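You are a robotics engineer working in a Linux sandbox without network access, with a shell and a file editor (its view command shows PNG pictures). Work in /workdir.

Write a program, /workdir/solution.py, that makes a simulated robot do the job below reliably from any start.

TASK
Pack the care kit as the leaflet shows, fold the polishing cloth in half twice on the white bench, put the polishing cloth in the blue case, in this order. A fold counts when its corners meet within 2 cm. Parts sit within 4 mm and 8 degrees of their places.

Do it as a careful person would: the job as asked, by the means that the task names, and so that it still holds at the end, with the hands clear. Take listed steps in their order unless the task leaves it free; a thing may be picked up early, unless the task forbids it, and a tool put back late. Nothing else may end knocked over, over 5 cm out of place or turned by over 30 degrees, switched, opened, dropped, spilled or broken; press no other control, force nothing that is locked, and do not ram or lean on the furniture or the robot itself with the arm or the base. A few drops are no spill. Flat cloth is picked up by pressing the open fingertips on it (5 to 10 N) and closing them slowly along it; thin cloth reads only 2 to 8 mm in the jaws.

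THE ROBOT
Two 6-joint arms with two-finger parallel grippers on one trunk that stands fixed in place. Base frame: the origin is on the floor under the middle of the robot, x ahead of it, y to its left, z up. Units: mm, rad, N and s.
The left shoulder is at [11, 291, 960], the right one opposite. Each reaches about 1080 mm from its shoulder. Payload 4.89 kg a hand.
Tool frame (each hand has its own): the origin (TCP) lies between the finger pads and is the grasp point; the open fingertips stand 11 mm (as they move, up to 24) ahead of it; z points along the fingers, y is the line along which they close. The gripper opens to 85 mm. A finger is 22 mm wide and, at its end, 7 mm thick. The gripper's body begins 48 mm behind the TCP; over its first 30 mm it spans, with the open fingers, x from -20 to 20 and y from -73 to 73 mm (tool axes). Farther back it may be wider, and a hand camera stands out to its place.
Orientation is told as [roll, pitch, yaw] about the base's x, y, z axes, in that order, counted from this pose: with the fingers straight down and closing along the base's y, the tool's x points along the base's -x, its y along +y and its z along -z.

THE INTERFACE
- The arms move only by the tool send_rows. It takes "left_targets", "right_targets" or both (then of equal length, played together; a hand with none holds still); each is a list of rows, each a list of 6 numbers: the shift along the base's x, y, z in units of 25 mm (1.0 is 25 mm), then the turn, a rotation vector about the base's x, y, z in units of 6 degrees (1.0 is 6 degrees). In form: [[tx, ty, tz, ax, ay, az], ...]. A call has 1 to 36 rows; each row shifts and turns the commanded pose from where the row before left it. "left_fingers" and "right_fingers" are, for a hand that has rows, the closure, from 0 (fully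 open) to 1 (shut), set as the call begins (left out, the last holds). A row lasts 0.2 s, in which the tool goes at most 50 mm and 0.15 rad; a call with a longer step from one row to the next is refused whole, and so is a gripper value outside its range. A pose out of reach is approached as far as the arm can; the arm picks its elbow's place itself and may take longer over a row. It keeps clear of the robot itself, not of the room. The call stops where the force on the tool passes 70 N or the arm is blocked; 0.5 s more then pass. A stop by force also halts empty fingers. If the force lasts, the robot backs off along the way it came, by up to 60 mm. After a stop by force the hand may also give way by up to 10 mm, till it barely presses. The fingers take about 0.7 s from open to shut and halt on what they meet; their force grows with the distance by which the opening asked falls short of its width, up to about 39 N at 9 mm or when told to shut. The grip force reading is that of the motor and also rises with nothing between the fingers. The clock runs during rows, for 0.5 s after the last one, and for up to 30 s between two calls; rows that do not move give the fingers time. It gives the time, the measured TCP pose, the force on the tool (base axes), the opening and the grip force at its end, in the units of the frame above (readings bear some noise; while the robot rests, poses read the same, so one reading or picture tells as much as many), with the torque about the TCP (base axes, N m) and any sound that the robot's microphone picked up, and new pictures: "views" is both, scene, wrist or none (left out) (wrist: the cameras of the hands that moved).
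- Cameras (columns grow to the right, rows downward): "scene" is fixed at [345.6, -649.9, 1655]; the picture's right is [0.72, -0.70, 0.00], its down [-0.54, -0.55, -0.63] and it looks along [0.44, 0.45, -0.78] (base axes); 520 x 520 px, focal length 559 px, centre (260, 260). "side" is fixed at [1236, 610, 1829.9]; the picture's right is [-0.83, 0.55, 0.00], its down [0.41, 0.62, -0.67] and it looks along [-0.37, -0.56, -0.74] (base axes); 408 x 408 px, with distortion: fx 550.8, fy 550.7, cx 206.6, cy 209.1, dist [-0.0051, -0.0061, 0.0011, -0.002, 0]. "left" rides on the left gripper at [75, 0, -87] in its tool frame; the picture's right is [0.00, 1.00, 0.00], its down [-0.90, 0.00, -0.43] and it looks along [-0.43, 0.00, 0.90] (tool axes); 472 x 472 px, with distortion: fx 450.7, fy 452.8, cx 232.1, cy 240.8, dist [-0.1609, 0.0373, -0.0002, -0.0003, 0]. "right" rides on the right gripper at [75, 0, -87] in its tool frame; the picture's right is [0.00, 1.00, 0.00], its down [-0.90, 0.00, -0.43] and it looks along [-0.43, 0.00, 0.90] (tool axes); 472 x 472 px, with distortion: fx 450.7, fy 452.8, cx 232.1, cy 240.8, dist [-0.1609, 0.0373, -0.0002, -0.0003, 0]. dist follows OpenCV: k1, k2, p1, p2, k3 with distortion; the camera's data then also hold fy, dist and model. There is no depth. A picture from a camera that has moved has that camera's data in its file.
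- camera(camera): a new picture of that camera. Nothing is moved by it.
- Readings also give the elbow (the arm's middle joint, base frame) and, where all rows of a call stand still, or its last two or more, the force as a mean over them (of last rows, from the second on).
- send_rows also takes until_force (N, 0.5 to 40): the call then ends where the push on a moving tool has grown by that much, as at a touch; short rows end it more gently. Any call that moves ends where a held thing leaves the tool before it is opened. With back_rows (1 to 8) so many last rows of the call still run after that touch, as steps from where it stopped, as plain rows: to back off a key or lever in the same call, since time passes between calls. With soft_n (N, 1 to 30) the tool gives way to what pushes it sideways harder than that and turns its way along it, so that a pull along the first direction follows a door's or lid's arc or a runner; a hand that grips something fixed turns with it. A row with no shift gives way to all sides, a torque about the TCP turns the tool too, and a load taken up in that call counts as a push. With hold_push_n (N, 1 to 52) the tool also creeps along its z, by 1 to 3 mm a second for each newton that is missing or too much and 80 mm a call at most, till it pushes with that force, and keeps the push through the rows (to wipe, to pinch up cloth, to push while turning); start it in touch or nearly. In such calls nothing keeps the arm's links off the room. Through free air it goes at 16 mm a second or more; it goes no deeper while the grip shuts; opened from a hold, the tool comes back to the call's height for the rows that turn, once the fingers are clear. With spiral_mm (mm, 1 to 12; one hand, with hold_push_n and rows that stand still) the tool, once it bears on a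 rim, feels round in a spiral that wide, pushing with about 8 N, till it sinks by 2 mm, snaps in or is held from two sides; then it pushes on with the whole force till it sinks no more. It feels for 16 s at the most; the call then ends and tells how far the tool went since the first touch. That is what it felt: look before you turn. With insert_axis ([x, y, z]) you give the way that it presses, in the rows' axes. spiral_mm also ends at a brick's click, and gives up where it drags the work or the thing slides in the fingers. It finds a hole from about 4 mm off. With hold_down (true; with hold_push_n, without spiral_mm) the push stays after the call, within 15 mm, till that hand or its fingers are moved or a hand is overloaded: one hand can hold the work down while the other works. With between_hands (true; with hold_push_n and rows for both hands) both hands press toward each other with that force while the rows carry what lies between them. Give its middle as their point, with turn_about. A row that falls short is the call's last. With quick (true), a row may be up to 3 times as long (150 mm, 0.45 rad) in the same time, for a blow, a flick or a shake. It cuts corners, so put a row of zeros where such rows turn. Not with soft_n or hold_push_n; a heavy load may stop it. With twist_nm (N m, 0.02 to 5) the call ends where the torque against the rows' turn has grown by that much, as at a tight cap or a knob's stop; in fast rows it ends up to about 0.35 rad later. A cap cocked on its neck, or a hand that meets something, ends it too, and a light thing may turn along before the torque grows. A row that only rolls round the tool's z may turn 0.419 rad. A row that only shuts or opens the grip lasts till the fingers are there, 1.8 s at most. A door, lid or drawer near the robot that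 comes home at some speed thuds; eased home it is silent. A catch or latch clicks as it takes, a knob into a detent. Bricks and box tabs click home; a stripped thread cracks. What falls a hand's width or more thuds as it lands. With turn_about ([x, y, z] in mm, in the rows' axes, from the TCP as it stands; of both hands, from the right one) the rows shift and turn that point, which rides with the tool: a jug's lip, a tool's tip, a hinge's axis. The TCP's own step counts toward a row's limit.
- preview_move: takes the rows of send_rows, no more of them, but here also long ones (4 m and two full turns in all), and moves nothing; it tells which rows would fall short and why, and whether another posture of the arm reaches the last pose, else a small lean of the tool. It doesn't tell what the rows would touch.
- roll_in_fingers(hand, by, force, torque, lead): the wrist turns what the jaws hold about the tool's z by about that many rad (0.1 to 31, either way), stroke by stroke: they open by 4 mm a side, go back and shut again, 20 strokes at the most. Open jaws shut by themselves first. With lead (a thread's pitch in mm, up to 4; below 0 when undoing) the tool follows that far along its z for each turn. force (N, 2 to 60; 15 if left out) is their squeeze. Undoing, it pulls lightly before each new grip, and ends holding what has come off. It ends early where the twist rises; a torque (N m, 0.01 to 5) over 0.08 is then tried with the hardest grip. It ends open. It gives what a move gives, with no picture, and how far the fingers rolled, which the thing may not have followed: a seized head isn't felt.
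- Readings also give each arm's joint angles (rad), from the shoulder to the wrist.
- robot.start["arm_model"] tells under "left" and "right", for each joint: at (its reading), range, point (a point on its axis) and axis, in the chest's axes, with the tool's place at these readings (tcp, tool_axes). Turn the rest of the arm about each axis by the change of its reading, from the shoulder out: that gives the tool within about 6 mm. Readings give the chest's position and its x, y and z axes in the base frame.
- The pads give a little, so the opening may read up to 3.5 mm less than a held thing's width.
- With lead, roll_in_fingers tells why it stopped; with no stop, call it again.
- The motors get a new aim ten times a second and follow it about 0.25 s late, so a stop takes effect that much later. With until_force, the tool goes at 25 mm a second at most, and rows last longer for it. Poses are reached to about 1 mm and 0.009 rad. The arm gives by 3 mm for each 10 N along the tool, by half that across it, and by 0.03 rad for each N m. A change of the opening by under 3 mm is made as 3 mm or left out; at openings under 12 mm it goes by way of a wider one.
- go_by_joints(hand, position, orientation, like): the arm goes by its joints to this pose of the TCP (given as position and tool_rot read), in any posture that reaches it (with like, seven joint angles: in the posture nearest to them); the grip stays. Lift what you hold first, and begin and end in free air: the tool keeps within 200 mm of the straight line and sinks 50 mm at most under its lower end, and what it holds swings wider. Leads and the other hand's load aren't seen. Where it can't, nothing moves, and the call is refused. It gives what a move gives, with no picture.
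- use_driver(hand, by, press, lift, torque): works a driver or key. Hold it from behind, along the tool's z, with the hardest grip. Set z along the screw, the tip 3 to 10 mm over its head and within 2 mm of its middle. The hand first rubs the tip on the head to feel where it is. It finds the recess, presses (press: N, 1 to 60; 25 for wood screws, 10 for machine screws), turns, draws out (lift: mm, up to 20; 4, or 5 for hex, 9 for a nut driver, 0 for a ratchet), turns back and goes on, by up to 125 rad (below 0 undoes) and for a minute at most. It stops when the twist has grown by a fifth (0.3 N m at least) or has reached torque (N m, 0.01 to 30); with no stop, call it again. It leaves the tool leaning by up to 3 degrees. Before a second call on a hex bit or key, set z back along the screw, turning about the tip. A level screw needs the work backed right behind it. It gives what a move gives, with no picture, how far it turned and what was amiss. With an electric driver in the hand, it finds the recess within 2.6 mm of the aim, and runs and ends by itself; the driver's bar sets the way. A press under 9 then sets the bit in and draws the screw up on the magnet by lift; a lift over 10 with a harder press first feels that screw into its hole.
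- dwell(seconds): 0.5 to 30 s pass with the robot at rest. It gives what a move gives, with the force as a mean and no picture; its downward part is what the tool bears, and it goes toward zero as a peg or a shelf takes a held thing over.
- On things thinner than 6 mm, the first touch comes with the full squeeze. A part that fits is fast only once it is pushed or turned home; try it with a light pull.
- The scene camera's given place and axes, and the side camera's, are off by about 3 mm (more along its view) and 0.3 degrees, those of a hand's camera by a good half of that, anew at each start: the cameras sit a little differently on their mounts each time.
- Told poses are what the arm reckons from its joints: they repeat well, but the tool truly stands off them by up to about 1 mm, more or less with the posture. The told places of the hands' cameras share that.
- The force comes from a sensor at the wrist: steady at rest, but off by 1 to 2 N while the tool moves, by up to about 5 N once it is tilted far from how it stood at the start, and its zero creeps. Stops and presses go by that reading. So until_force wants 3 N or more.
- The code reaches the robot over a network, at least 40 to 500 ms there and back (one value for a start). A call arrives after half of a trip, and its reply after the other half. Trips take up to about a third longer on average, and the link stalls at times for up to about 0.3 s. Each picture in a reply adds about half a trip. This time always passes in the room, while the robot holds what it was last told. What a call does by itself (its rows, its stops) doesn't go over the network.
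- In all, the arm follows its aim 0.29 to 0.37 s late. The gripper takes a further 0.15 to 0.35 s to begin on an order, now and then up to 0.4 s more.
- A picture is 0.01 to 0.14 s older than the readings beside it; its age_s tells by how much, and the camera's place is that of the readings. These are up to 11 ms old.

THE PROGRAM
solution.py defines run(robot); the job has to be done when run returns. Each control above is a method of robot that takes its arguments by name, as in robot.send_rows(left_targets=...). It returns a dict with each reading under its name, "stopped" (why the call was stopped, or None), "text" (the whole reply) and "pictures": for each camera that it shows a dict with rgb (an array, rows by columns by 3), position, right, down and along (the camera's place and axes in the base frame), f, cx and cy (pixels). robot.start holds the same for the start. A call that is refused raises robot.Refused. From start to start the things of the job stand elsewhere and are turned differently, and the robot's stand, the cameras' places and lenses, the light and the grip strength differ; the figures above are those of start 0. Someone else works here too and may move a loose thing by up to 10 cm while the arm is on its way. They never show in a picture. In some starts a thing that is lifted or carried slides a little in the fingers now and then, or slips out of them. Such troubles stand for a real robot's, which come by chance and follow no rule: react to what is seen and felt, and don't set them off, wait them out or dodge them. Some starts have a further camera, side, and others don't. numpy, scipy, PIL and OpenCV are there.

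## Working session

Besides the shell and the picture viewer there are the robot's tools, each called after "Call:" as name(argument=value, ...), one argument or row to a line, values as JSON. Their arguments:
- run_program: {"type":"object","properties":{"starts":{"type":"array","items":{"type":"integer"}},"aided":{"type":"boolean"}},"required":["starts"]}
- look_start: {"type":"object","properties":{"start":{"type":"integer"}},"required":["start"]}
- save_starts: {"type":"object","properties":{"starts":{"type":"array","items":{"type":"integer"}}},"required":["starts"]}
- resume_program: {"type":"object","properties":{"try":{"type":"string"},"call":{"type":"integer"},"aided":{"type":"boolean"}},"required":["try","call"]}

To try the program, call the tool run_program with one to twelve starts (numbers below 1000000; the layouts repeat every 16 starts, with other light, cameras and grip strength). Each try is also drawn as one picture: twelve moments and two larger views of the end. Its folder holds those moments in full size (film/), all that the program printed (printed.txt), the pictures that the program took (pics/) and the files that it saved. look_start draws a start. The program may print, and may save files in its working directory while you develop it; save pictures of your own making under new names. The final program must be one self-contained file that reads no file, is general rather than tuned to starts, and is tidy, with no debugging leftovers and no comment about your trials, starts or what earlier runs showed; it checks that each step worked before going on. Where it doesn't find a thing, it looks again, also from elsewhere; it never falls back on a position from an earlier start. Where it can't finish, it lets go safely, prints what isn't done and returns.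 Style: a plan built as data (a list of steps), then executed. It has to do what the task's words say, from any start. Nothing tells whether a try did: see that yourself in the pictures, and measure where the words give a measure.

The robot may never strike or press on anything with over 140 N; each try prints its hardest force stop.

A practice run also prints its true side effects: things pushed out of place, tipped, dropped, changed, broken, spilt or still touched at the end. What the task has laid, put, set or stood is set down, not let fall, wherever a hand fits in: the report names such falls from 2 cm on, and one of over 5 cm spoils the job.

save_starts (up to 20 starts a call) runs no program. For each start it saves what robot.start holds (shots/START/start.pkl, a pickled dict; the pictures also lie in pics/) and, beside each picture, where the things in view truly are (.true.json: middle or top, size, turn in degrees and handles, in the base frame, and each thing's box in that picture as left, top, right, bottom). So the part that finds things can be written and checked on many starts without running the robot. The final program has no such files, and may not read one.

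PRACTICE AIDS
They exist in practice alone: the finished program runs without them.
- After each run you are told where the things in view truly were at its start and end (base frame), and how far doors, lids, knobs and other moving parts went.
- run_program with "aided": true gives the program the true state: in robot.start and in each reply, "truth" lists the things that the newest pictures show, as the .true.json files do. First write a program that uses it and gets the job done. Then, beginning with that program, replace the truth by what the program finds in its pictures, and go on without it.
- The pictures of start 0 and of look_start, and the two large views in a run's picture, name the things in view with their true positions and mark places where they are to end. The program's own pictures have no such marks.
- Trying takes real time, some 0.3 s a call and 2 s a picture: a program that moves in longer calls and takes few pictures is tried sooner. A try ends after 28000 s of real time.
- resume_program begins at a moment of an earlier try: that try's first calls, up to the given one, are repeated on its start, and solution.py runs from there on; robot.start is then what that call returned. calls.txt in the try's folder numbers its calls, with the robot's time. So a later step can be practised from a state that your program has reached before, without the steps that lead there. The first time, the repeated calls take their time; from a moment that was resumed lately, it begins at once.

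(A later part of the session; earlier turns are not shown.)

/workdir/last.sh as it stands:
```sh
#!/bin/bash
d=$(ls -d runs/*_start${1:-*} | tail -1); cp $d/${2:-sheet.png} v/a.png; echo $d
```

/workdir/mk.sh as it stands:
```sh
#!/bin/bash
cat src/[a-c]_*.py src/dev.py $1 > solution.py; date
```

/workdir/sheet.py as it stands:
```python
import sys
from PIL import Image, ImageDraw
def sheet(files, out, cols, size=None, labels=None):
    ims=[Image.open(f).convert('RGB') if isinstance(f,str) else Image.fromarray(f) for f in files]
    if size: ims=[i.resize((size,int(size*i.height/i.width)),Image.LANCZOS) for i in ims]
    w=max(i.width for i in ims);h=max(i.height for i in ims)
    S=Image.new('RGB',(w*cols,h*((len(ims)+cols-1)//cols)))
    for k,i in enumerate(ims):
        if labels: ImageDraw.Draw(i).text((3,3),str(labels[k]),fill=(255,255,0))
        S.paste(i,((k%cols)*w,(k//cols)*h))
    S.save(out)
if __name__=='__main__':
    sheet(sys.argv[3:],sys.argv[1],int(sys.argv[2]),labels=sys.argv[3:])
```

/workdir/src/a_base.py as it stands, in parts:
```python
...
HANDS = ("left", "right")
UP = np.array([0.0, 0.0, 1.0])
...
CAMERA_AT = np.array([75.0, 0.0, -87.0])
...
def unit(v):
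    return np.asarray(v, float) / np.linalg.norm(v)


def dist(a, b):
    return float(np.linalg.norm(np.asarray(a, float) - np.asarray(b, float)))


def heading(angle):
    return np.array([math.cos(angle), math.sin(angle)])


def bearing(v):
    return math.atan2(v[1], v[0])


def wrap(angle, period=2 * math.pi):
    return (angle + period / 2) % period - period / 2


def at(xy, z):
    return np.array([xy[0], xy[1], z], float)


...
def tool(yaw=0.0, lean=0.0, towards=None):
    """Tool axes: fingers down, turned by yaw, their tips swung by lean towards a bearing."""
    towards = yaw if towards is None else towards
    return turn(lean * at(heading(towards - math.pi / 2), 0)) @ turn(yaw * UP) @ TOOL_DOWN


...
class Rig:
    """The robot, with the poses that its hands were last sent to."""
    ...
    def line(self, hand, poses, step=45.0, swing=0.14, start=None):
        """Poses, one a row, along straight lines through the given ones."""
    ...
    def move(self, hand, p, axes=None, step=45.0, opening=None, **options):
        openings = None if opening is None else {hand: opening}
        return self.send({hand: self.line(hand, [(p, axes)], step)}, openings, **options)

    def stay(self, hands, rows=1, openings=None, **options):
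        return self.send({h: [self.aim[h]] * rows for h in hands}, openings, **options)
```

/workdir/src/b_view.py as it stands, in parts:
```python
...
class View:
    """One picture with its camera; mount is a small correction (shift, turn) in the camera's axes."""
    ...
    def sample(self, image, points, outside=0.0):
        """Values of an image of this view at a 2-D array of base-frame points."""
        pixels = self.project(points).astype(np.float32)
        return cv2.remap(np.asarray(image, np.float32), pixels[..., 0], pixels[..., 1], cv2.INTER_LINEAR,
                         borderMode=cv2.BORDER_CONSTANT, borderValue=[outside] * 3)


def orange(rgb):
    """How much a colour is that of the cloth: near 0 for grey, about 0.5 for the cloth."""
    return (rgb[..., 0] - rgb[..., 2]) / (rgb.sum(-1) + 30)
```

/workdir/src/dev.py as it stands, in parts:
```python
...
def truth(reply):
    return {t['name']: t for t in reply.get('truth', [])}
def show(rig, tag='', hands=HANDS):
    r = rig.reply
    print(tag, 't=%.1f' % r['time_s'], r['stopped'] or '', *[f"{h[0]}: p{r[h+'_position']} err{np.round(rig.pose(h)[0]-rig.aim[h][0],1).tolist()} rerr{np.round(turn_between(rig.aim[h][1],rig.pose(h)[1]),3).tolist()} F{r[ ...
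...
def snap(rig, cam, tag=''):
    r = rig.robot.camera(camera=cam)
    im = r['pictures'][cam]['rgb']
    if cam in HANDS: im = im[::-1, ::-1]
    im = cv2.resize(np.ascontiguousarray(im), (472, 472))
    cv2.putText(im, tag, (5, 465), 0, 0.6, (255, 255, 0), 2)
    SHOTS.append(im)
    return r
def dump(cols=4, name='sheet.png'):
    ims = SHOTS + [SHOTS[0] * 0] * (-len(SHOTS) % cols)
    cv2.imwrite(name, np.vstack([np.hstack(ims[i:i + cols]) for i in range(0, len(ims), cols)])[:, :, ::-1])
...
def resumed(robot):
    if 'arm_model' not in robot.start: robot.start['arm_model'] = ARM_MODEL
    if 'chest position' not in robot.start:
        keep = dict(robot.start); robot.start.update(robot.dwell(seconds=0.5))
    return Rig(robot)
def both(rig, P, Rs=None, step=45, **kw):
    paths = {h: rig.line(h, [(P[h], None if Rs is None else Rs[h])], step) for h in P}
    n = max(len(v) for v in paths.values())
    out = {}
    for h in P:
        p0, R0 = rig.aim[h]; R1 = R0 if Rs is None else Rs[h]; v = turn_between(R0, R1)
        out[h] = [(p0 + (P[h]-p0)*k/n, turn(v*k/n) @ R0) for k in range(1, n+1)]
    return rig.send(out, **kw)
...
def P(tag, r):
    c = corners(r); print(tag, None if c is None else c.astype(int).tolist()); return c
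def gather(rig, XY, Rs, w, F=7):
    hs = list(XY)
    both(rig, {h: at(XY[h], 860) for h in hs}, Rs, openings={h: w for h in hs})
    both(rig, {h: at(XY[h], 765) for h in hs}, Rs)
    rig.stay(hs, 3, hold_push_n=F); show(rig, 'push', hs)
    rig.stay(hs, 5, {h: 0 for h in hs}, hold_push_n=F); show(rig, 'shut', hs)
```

Call:
run_program(
  starts=[4],
  aided=true,
)

```text
start 4: the program ran to its end; ended at 32 s after 25 calls; force stops 0; side effects: none; picture: runs/010_start4/film.png
truly, at the start (base frame, mm): care case middle [771.0, -457.0, 752.0], turned -157.0 degrees; glass cleaner bottle middle [796.0, -159.0, 778.0], turned 46.0 degrees; brass gland middle [953.0, -211.0, 759.0], turned -60.0 degrees; grease tub middle [891.0, -194.0, 758.0], turned -55.0 degrees; stopping plug middle [663.0, -172.0, 754.0], turned -176.0 degrees; drying capsule middle [667.0, -226.0, 761.0], turned 141.0 degrees; touch-up paint pot middle [809.0, -236.0, 758.0], turned 78.0 degrees; polishing cloth middle [768.0, 102.0, 741.0], its own corners [[569.0, 254.0, 741.0], [618.0, -86.0, 741.0], [957.0, -44.0, 741.0], [908.0, 296.0, 741.0]], 100% lying open; white bench top [907.0, -50.0, 740.0], turned -90.0 degrees; blue case top [758.0, -429.0, 744.0], turned -157.0 degrees
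truly, at the end (base frame, mm): care case middle [771.0, -457.0, 752.0], turned -157.0 degrees; glass cleaner bottle middle [796.0, -159.0, 778.0], turned 46.0 degrees; brass gland middle [953.0, -211.0, 759.0], turned -60.0 degrees; grease tub middle [891.0, -194.0, 758.0], turned -55.0 degrees; stopping plug middle [663.0, -172.0, 754.0], turned -176.0 degrees; drying capsule middle [667.0, -226.0, 761.0], turned 141.0 degrees; touch-up paint pot middle [809.0, -236.0, 758.0], turned 78.0 degrees; polishing cloth middle [753.0, 99.0, 743.0], its own corners [[661.0, 262.0, 750.0], [678.0, -65.0, 743.0], [673.0, -68.0, 741.0], [679.0, 273.0, 741.0]], 51% lying open; white bench top [907.0, -50.0, 740.0], turned -90.0 degrees; blue case top [758.0, -429.0, 744.0], turned -157.0 degrees; leaflet middle [1119.0, -176.0, 873.0], turned -92.0 degrees
push t=5.5  l: p[576.9, 248.2, 760.7] err[0.0, 0.0, 0.0] rerr[0.0, 0.0, 0.0] F[-1.7, 0.7, 7.9] w50.4 g0.4 r: p[624.0, -77.6, 761.1] err[0.0, 0.0, 0.0] rerr[0.0, 0.0, 0.0] F[-1.9, -1.0, 9.1] w50.8 g1.1
shut t=12.1  l: p[577.1, 248.4, 764.1] err[0.0, 0.0, 0.0] rerr[0.0, 0.0, 0.0] F[-0.5, 0.0, 6.4] w2.5 g9.8 r: p[624.2, -77.6, 764.2] err[0.0, 0.0, 0.0] rerr[0.0, 0.0, 0.0] F[-1.3, -0.7, 8.0] w1.4 g38.7
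shut [[574, 251, 745], [621, -81, 740], [949, -46, 741], [905, 295, 741]]
 t=17.5  l: p[619.9, 264.5, 1122.9] err[-0.1, -0.2, -2.1] rerr[-0.001, -0.001, -0.002] F[-0.1, -0.5, -0.8] w2.5 g9.5 r: p[620.0, -64.3, 1122.7] err[0.0, 0.4, -2.3] rerr[-0.001, 0.004, 0.002] F[0.3, 0.9, -0.2] w1.4 g38.8
hang [[617, 267, 1104], [619, -65, 1093], [648, -69, 788], [640, 273, 798]]
laid [[817, 267, 943], [819, -65, 932], [673, -68, 741], [678, 273, 741]]
back [[766, 268, 894], [768, -65, 883], [673, -68, 741], [678, 273, 741]]
down [[679, 268, 752], [680, -65, 742], [673, -68, 741], [679, 273, 741]]
end [[661, 262, 750], [678, -65, 743], [673, -68, 741], [679, 273, 741]]
```

```bash
cd /workdir; ./last.sh
```

```text
runs/010_start4
```

View /workdir/v/a.png

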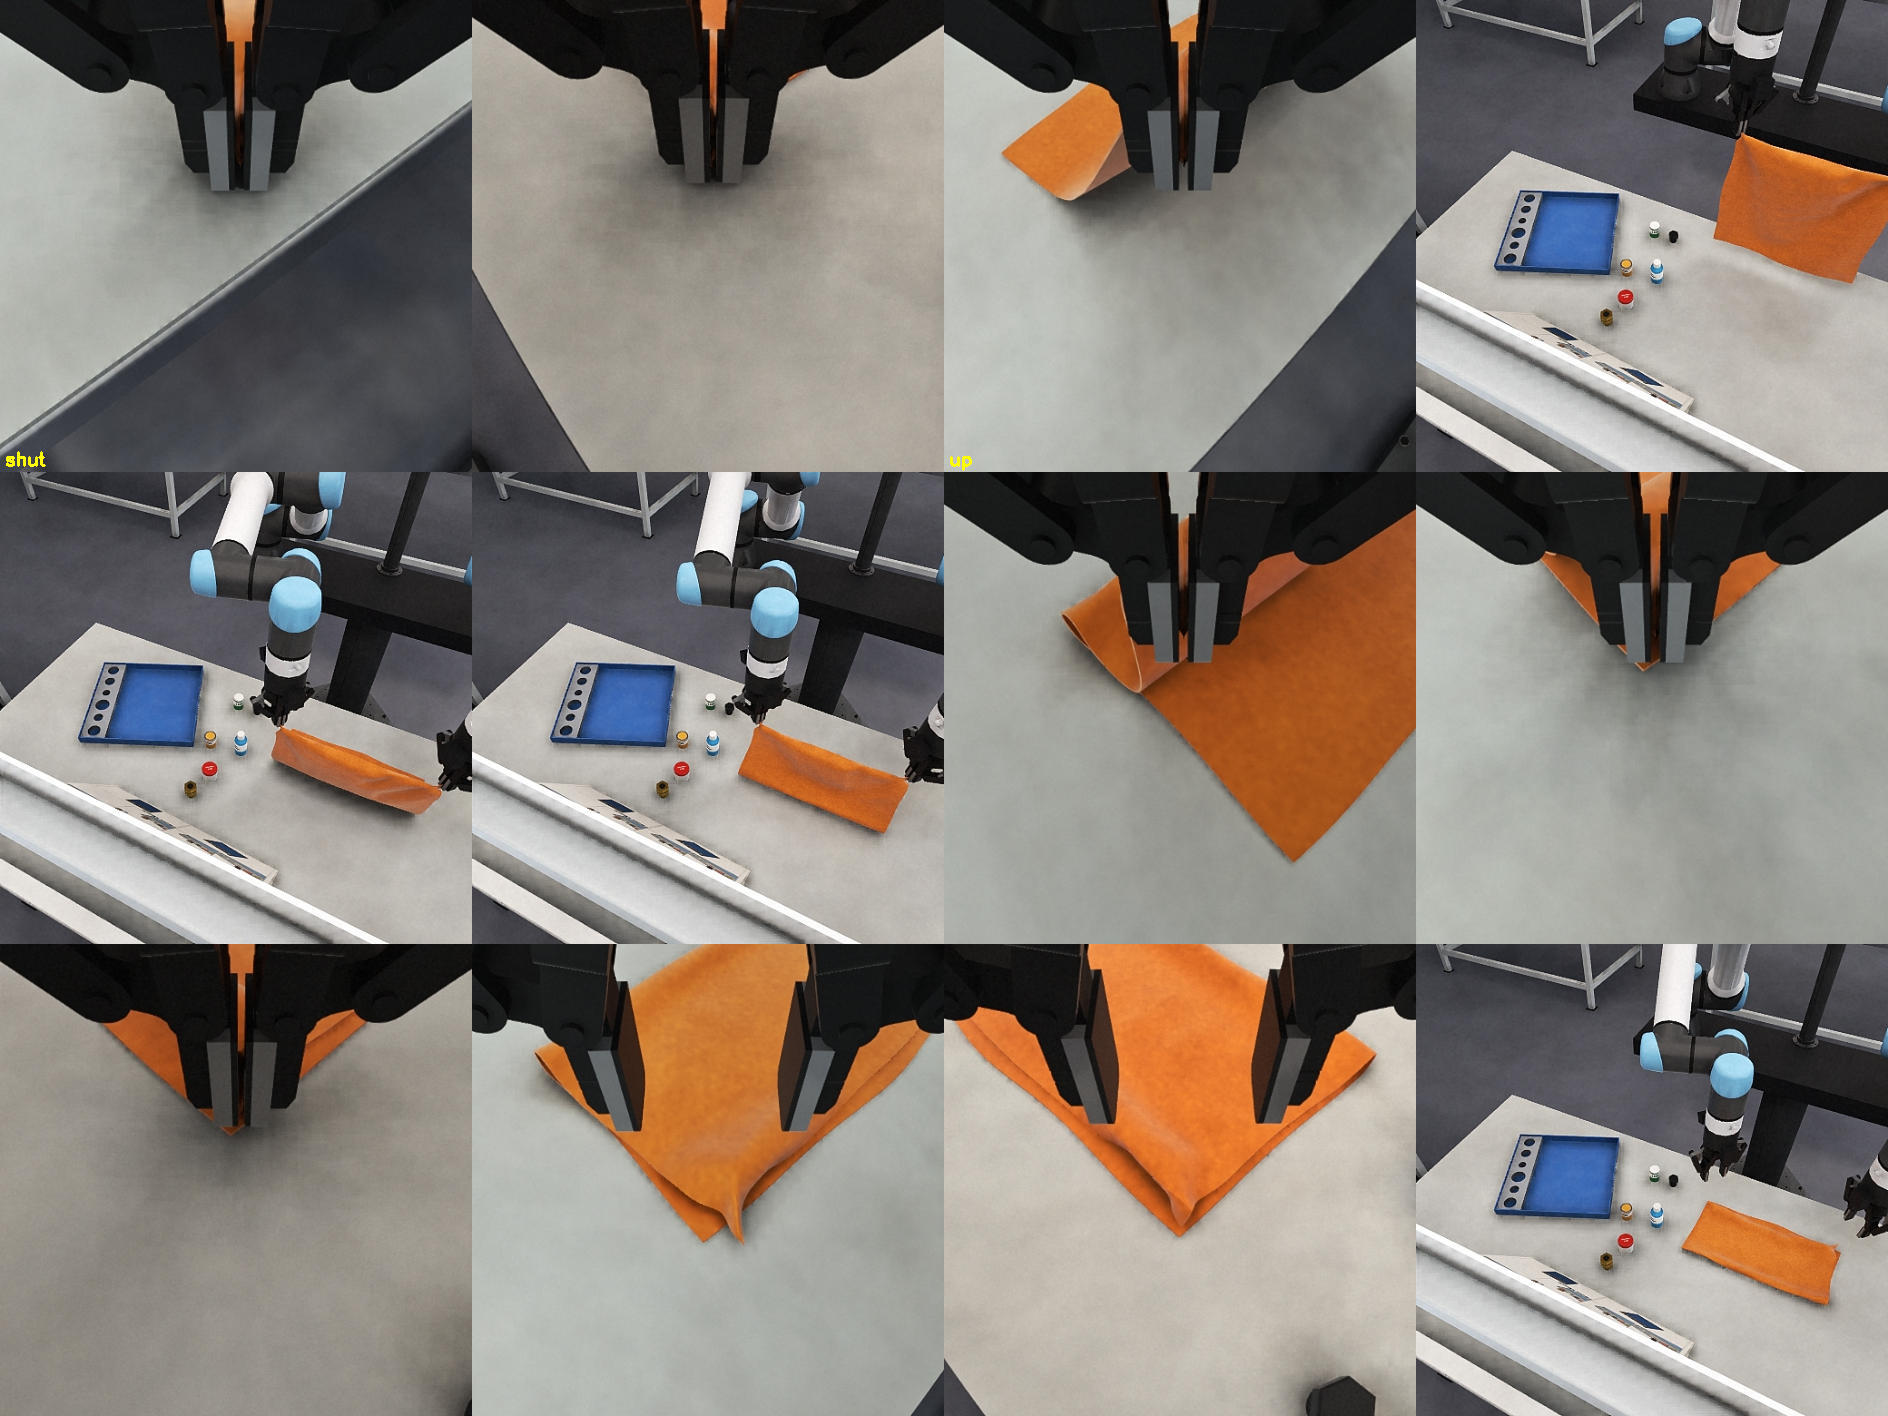

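```bash
cd /workdir; cat >> src/dev.py <<'E'
def cloth_corner(rig, h, guess, d):
    v = View(rig.robot.camera(camera=h)['pictures'][h])
    n = np.array([-d[1], d[0]])
    a, b = np.meshgrid(np.arange(-35, 35, .5), np.arange(-35, 35, .5))
    Pn = guess + a[..., None]*d + b[..., None]*n
    o = v.sample(orange(v.rgb), np.dstack([Pn, np.full(a.shape, 742.)])) > 0.28
    e1, e2 = (a + b)[o], (a - b)[o]
    near = a[o] < a[o].min() + 25
    e1, e2 = np.percentile(e1[near], 1), np.percentile(e2[near], 1)
    return guess + d*(e1+e2)/2 + n*(e1-e2)/2
E
cat > e9.py <<'E'
def run(robot):
    rig = resumed(robot)
    both(rig, {'left': np.array([650, 200, 950]), 'right': np.array([750, -400, 950])}, {'left': tool(0), 'right': tool(1.5)})
    d = heading(np.pi/4); m = 10
    rig.move('left', [680, -60, 860], tool(np.pi/4), opening=56)
    O = cloth_corner(rig, 'left', np.array([675, -67.]), d); print(O)
    gather(rig, {'left': O + m*d}, {'left': tool(np.pi/4)}, 54)
    RL = tool(np.pi/4, 0.55, -0.3)
    rig.move('left', at(O + m*d, 752) - 24*RL[:, 2], RL, step=10); show(rig); snap(rig, 'left')
    d = heading(3*np.pi/4)
    rig.move('right', [840, -65, 860], tool(3*np.pi/4), opening=56); show(rig)
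    F = cloth_corner(rig, 'right', np.array([845, -68.]), d); print(F)
    snap(rig, 'right')
    gather(rig, {'right': F + m*d}, {'right': tool(3*np.pi/4)}, 54)
    P('held', snap(rig, 'scene'))
    A, B = O + m*heading(np.pi/4), F + m*d
    W = dist(A, B)/2; c0 = (A+B)/2; a0 = bearing(A-B)
    def go(c, a, z, lean=0.0, step=20):
        r = wrap(a - np.pi/2)
        both(rig, {'left': at(c + W*heading(a), 765+z), 'right': at(c - W*heading(a), 765+z)},
             {'left': tool(r - np.pi/4, lean, -0.3), 'right': tool(r + np.pi/4)}, step)
    go(c0+[0,30], a0, 150, 0.55); P('up', snap(rig, 'scene'))
    go(c0+[0,80], a0, 340, 0.55)
    for k in (1, 2, 3): go(c0+[-45*k,80], a0 - k*np.pi/6, 340, 0.55*(1-k/3))
    show(rig); P('hang', snap(rig, 'scene'))
    y = c0[1]+80; a = np.pi/2
    go(np.array([660, y]), a, 315); go(np.array([820, y]), a, 200)
    P('laid', snap(rig, 'scene'))
    go(np.array([770, y]), a, 150);  C = P('back', snap(rig, 'scene'))
    x0 = C[[0, 3], 0].mean() + 7; y = C[[0,3],1].mean() - W - 7
    go(np.array([x0+70, y]), a, 80); snap(rig, 'left'); snap(rig, 'right'); go(np.array([x0, y]), a, 12, step=12);  P('down', snap(rig, 'right'))
    rig.stay(HANDS, 4, {h: 16 for h in HANDS}); go(np.array([x0, y]), a, 110, step=25)
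    rig.stay(HANDS, 3, {h: 60 for h in HANDS})
    snap(rig, 'left'); snap(rig, 'right'); P('end', snap(rig, 'scene'))
    dump()
E
./mk.sh e9.py; tail -4 runs/010_start4/calls.txt
```

```text
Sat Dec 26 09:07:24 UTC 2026
22 31.7 s send_rows
23 31.8 s camera
24 31.8 s camera
25 31.9 s camera
```

Call:
resume_program(
  try="010_start4",
  call=22,
  aided=true,
)

```text
start 4: the program ran to its end; ended at 88 s after 40 calls; force stops 0; side effects: none; picture: runs/011_start4/film.png
truly, at the start (base frame, mm): care case middle [771.0, -457.0, 752.0], turned -157.0 degrees; glass cleaner bottle middle [796.0, -159.0, 778.0], turned 46.0 degrees; brass gland middle [953.0, -211.0, 759.0], turned -60.0 degrees; grease tub middle [891.0, -194.0, 758.0], turned -55.0 degrees; stopping plug middle [663.0, -172.0, 754.0], turned -176.0 degrees; drying capsule middle [667.0, -226.0, 761.0], turned 141.0 degrees; touch-up paint pot middle [809.0, -236.0, 758.0], turned 78.0 degrees; polishing cloth middle [768.0, 102.0, 741.0], its own corners [[569.0, 254.0, 741.0], [618.0, -86.0, 741.0], [957.0, -44.0, 741.0], [908.0, 296.0, 741.0]], 100% lying open; white bench top [907.0, -50.0, 740.0], turned -90.0 degrees; blue case top [758.0, -429.0, 744.0], turned -157.0 degrees
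truly, at the end (base frame, mm): care case middle [771.0, -457.0, 752.0], turned -157.0 degrees; glass cleaner bottle middle [796.0, -159.0, 778.0], turned 46.0 degrees; brass gland middle [953.0, -211.0, 759.0], turned -60.0 degrees; grease tub middle [891.0, -194.0, 758.0], turned -55.0 degrees; stopping plug middle [663.0, -172.0, 754.0], turned -176.0 degrees; drying capsule middle [667.0, -226.0, 761.0], turned 141.0 degrees; touch-up paint pot middle [809.0, -236.0, 758.0], turned 78.0 degrees; polishing cloth middle [752.0, 8.0, 751.0], its own corners [[663.0, 87.0, 746.0], [663.0, 70.0, 747.0], [660.0, 61.0, 753.0], [661.0, 55.0, 742.0]], 25% lying open; white bench top [907.0, -50.0, 740.0], turned -90.0 degrees; blue case top [758.0, -429.0, 744.0], turned -157.0 degrees
[673.23223305 -67.        ]
push t=40.5  l: p[681.1, -59.2, 760.0] err[0.0, 0.0, 0.0] rerr[0.0, 0.0, 0.0] F[-2.3, 1.2, 8.6] w54.0 g1.5
shut t=47.0  l: p[681.1, -59.6, 764.0] err[0.0, 0.0, 0.0] rerr[0.0, 0.0, 0.0] F[-1.8, 1.1, 6.7] w3.2 g5.6
 t=48.5  l: p[668.0, -55.8, 769.1] err[-0.3, 0.4, -3.4] rerr[-0.003, 0.002, -0.001] F[0.0, -0.6, -0.3] w3.2 g4.7 r: p[749.9, -400.1, 950.0] err[-0.1, -0.1, 0.0] rerr[-0.002, 0.003, -0.001] F[0.2, 0.1, 0.0] w39.6 g0.0
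 t=51.1  l: p[667.7, -56.0, 769.1] err[-0.6, 0.2, -3.4] rerr[-0.003, 0.002, -0.0] F[-0.2, -0.4, -0.2] w3.2 g4.6 r: p[839.5, -64.4, 860.4] err[-0.5, 0.6, 0.4] rerr[-0.004, -0.001, -0.003] F[0.2, 0.0, -0.4] w55.4 g0.0
[826.61522369 -71.8890873 ]
push t=55.4  r: p[820.1, -64.1, 760.6] err[0.0, 0.0, 0.0] rerr[0.0, 0.0, 0.0] F[-0.6, 0.1, 7.6] w54.7 g0.6
shut t=61.9  r: p[819.3, -64.7, 764.5] err[0.0, 0.0, 0.0] rerr[0.0, 0.0, 0.0] F[-2.1, -0.4, 6.9] w3.2 g7.7
held [[662, 258, 750], [679, -59, 750], [675, -60, 756], [678, 268, 741]]
up [[659, 215, 750], [692, -33, 892], [687, -34, 898], [675, 225, 741]]
 t=71.4  l: p[617.1, 86.9, 1104.5] err[-0.3, -0.3, -0.5] rerr[-0.0, -0.0, 0.0] F[0.3, -1.1, 0.2] w3.2 g4.5 r: p[612.4, -52.0, 1105.2] err[-0.1, -0.0, 0.2] rerr[0.008, -0.005, 0.002] F[-0.1, 2.1, -0.3] w2.9 g6.9
hang [[620, 84, 771], [619, 85, 1082], [616, 87, 1091], [619, 63, 769]]
laid [[661, 85, 746], [822, 86, 942], [819, 87, 952], [660, 55, 748]]
back [[663, 85, 752], [772, 86, 893], [769, 87, 902], [662, 55, 752]]
down [[663, 85, 751], [671, 61, 754], [668, 62, 763], [661, 55, 747]]
end [[663, 87, 746], [663, 70, 747], [660, 61, 753], [661, 55, 742]]
```

```bash
cd /workdir; ./last.sh
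```

```text
runs/011_start4
```

View /workdir/v/a.png

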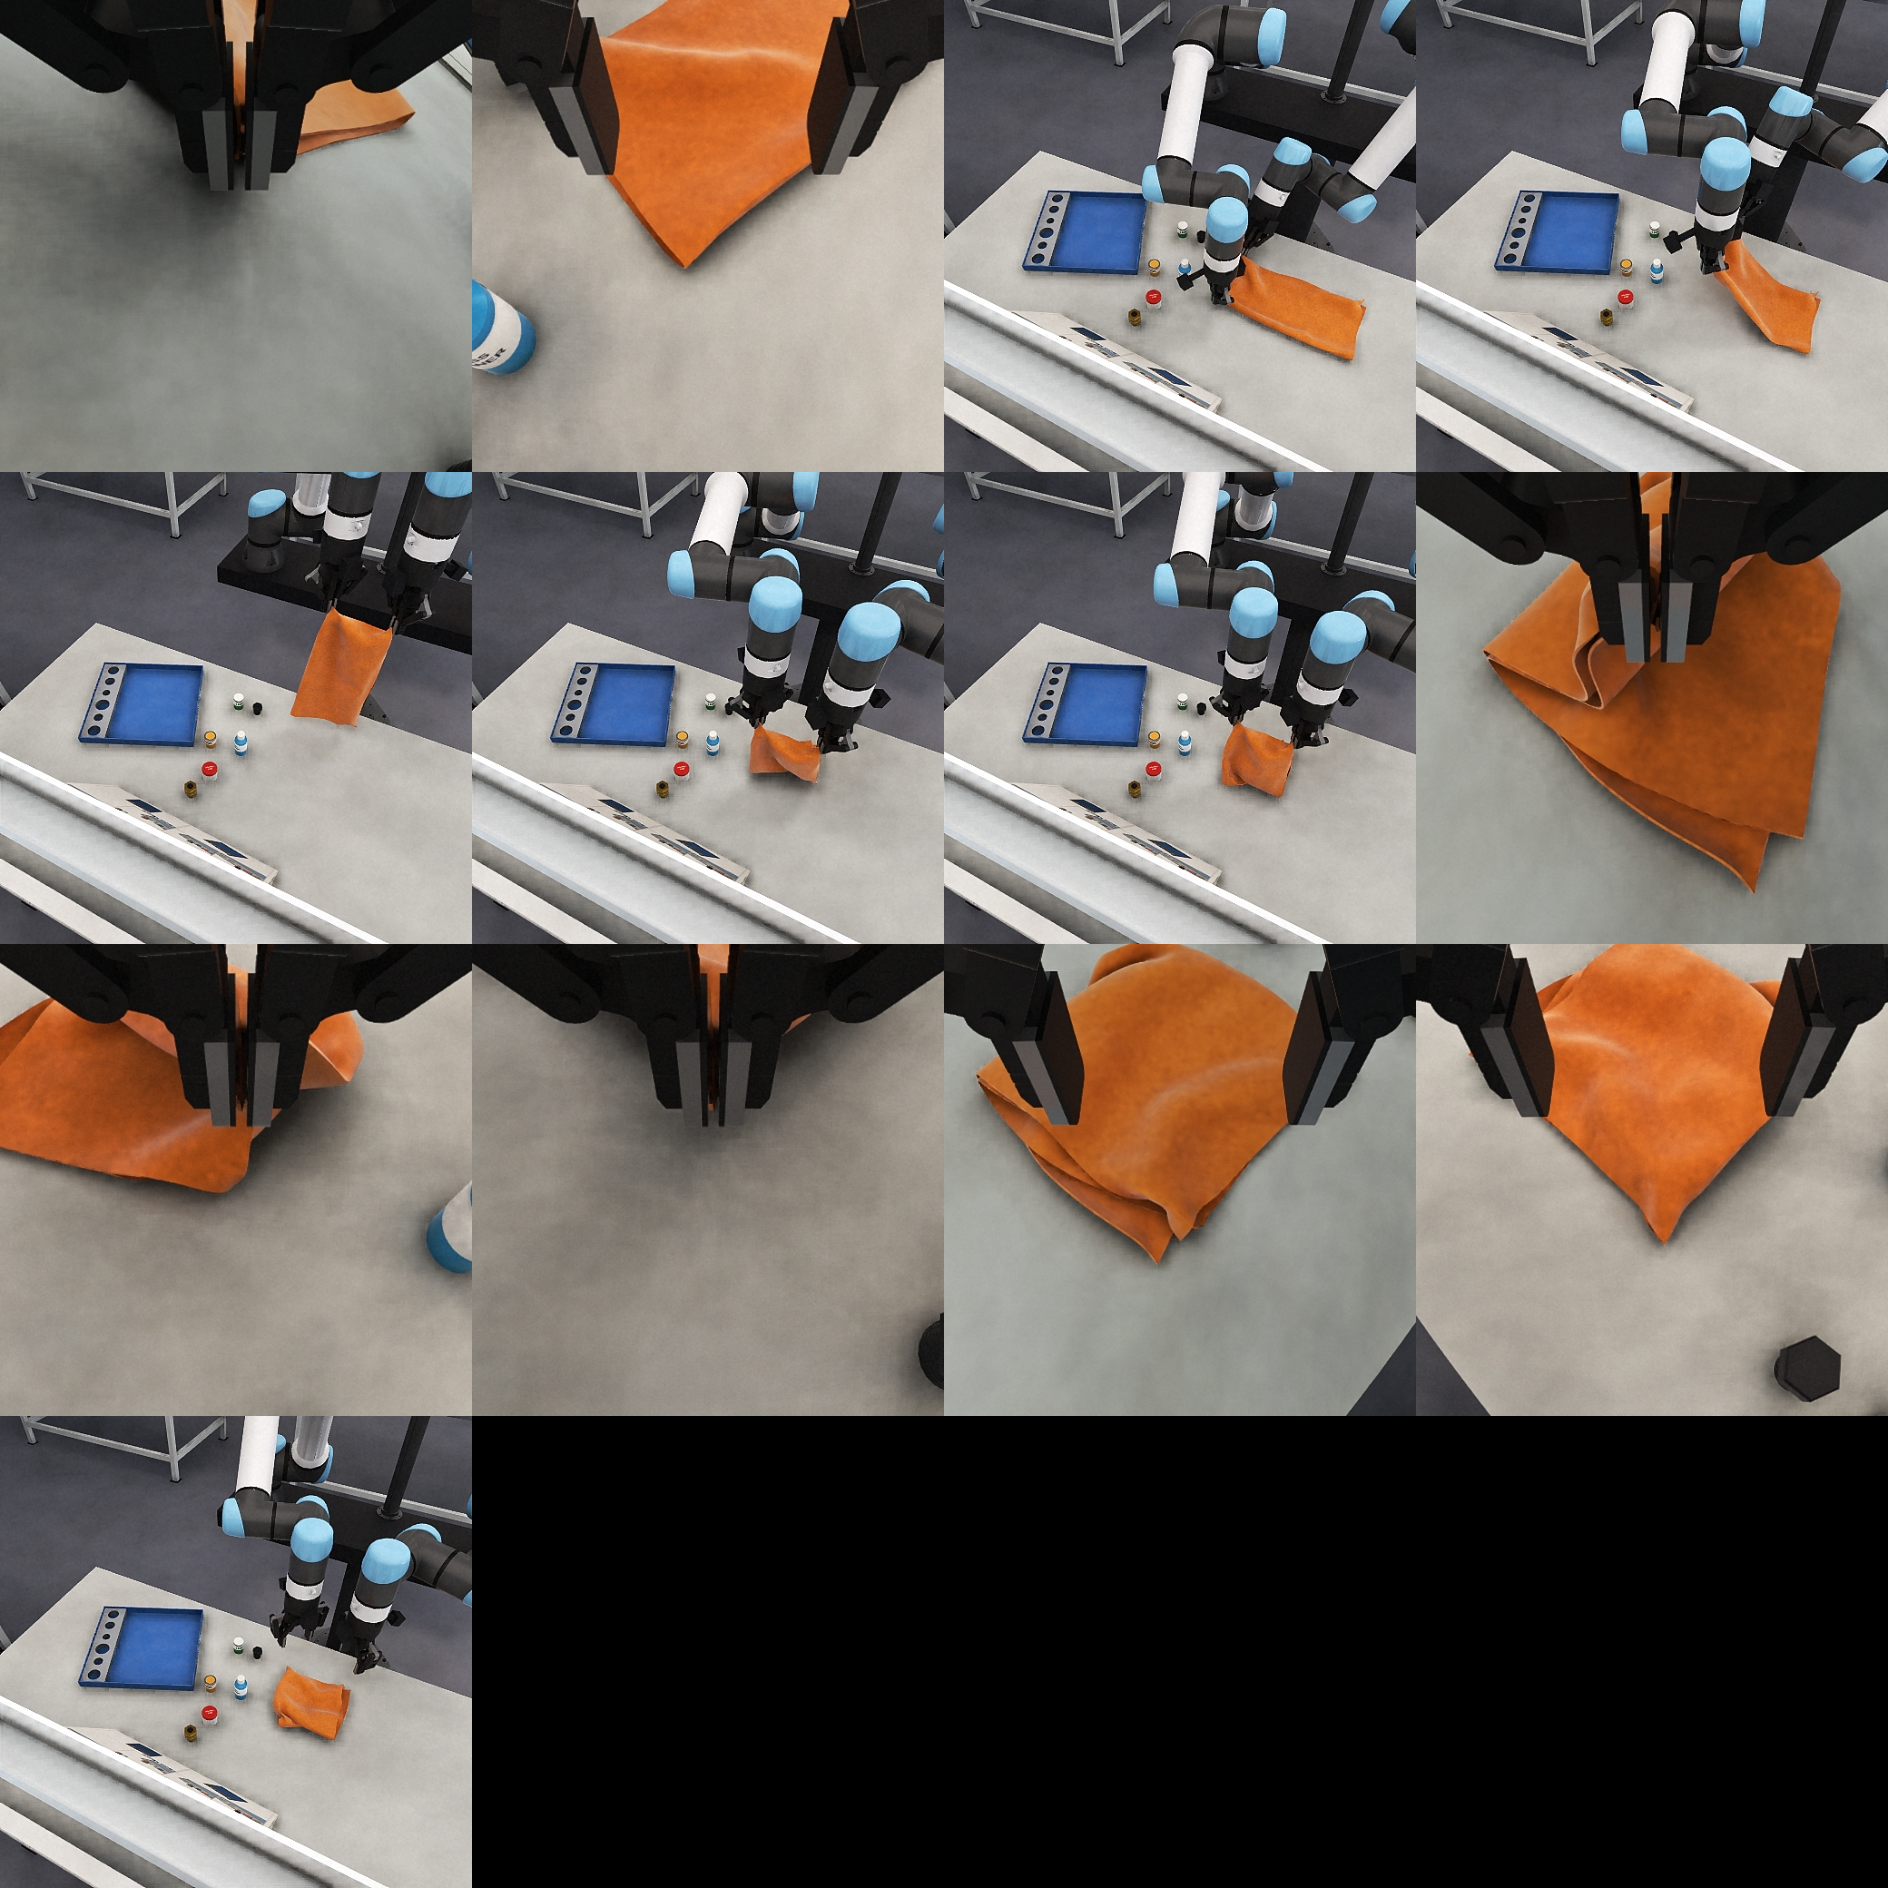

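```bash
cd /workdir; cat > e10.py <<'E'
def run(robot):
    rig = Rig(robot); T = truth(robot.start); out = []
    rig.move('right', [450, -450, 1050], tool(0))
    h = 'left'
    for n, yaw in [('glass cleaner bottle', -0.5), ('drying capsule', -1.0), ('touch-up paint pot', -1.0), ('stopping plug', -1.1), ('grease tub', -1.4), ('brass gland', -1.5)]:
        c = np.array(T[n]['centre'])
        R = tool(yaw, 0.62)
        look = R @ np.array([-0.30, 0, 0.95])
        p = c - unit(look) * 185 - R @ CAMERA_AT
        rig.move(h, p + [0, 0, 30], R); rig.move(h, p, R)
        r = robot.camera(camera=h); out.append((n, r['pictures'][h], T[n]))
    pickle.dump(out, open('data.pkl', 'wb'))
E
./mk.sh e10.py
```

```text
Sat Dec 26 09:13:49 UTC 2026
```

Call:
run_program(
  starts=[3],
  aided=true,
)

```text
start 3: the program ran to its end; ended at 20 s after 19 calls; force stops 0; side effects: none; picture: runs/012_start3/film.png
truly, at the start (base frame, mm): care case middle [620.0, -248.0, 752.0], turned -96.0 degrees; glass cleaner bottle middle [788.0, -36.0, 778.0], turned -177.0 degrees; brass gland middle [409.0, -29.0, 759.0], turned 172.0 degrees; grease tub middle [500.0, -20.0, 758.0], turned -145.0 degrees; stopping plug middle [607.0, -20.0, 754.0], turned -3.0 degrees; drying capsule middle [714.0, 9.0, 761.0], turned 92.0 degrees; touch-up paint pot middle [683.0, -54.0, 758.0], turned -74.0 degrees; polishing cloth middle [621.0, 279.0, 741.0], its own corners [[446.0, 458.0, 741.0], [446.0, 115.0, 741.0], [787.0, 107.0, 741.0], [788.0, 451.0, 741.0]], 100% lying open; white bench top [757.0, 100.0, 740.0], turned -90.0 degrees; blue case top [590.0, -244.0, 744.0], turned -96.0 degrees; leaflet middle [982.0, 39.0, 873.0], turned -91.0 degrees
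truly, at the end (base frame, mm): care case middle [620.0, -248.0, 752.0], turned -96.0 degrees; glass cleaner bottle middle [788.0, -36.0, 778.0], turned -177.0 degrees; brass gland middle [409.0, -29.0, 759.0], turned 172.0 degrees; grease tub middle [500.0, -20.0, 758.0], turned -145.0 degrees; stopping plug middle [607.0, -20.0, 754.0], turned -3.0 degrees; drying capsule middle [714.0, 9.0, 761.0], turned 92.0 degrees; touch-up paint pot middle [683.0, -54.0, 758.0], turned -74.0 degrees; polishing cloth middle [621.0, 279.0, 741.0], its own corners [[446.0, 458.0, 741.0], [446.0, 115.0, 741.0], [787.0, 107.0, 741.0], [788.0, 451.0, 741.0]], 100% lying open; white bench top [757.0, 100.0, 740.0], turned -90.0 degrees; blue case top [590.0, -244.0, 744.0], turned -96.0 degrees
```

```bash
cd /workdir; cat > L.py <<'E'
import glob as _g
for _f in sorted(_g.glob('/workdir/src/[a-z]_*.py')): exec(compile(open(_f).read(), _f, 'exec'))
import pickle, glob, json, sys, time
from sheet import sheet
E
cat > t1.py <<'E'
from L import *
out = pickle.load(open(sorted(glob.glob('runs/*_start3/data.pkl'))[-1],'rb'))
ims=[]
for n,pic,t in out:
    v=View(pic); c=np.array(t['centre']); c[2]=740
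    d=unit((c-v.position)[:2]); s=at([d[1],-d[0]],0)
    a,b=np.meshgrid(np.arange(-26,26,1/6),np.arange(88,-14,-1/6))
    im=v.sample(v.rgb,c+a[...,None]*s+b[...,None]*UP).astype(np.uint8)
    for z in range(0,85,5):
        y=int((88-z)*6); cv2.line(im,(0,y),(14 if z%10 else 30,y),(255,0,0),1)
        if z%10==0: cv2.putText(im,str(z),(2,y-2),0,.4,(255,0,0))
        cv2.line(im,(298,y),(312,y),(255,0,0),1)
    for x in range(-20,21,5): cv2.line(im,(int((x+26)*6),600),(int((x+26)*6),612),(255,0,0),1)
    e=v.position-c; print(n,t['yaw'],'elev',np.degrees(np.arctan2(e[2],np.hypot(*e[:2]))), np.degrees(bearing(d)))
    ims.append(im)
sheet(ims,'v/a.png',6)
ims=[]
for s in (16,17,19,27):
    out,T=pickle.load(open(glob.glob(f'runs/*_start{s}/data.pkl')[0],'rb'))
    v=View(out[2][2]); t=T['care case']; c=np.array(t['centre'][:2]); ex=heading(np.radians(t['yaw'])); ey=np.array([-ex[1],ex[0]])
    a,b=np.meshgrid(np.arange(-145,145,1/3),np.arange(155,70,-1/3))
    Pn=c+a[...,None]*ex+b[...,None]*ey
    im=v.sample(v.rgb,np.dstack([Pn,np.full(a.shape,758.)])).astype(np.uint8)
    for x in range(-140,141,10): cv2.line(im,(int((x+145)*3),245 if x%50 else 235),(int((x+145)*3),255),(255,0,0),1)
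    for y in range(80,151,10): cv2.line(im,(0,int((155-y)*3)),(10,int((155-y)*3)),(255,0,0),1)
    ims.append(im)
sheet(ims,'v/b.png',2)
E
python3 t1.py
```

```text
glass cleaner bottle -177.0 elev 45.33084134365715 -28.829415505491966
drying capsule 92.0 elev 41.865061970255695 -57.43681166426891
touch-up paint pot -74.0 elev 41.05940081648709 -57.3690615259255
stopping plug -3.0 elev 40.318362680104954 -63.089797699757874
grease tub -145.0 elev 41.328208966749095 -80.46764187012256
brass gland 172.0 elev 41.54660588651114 -86.0494885132216
```

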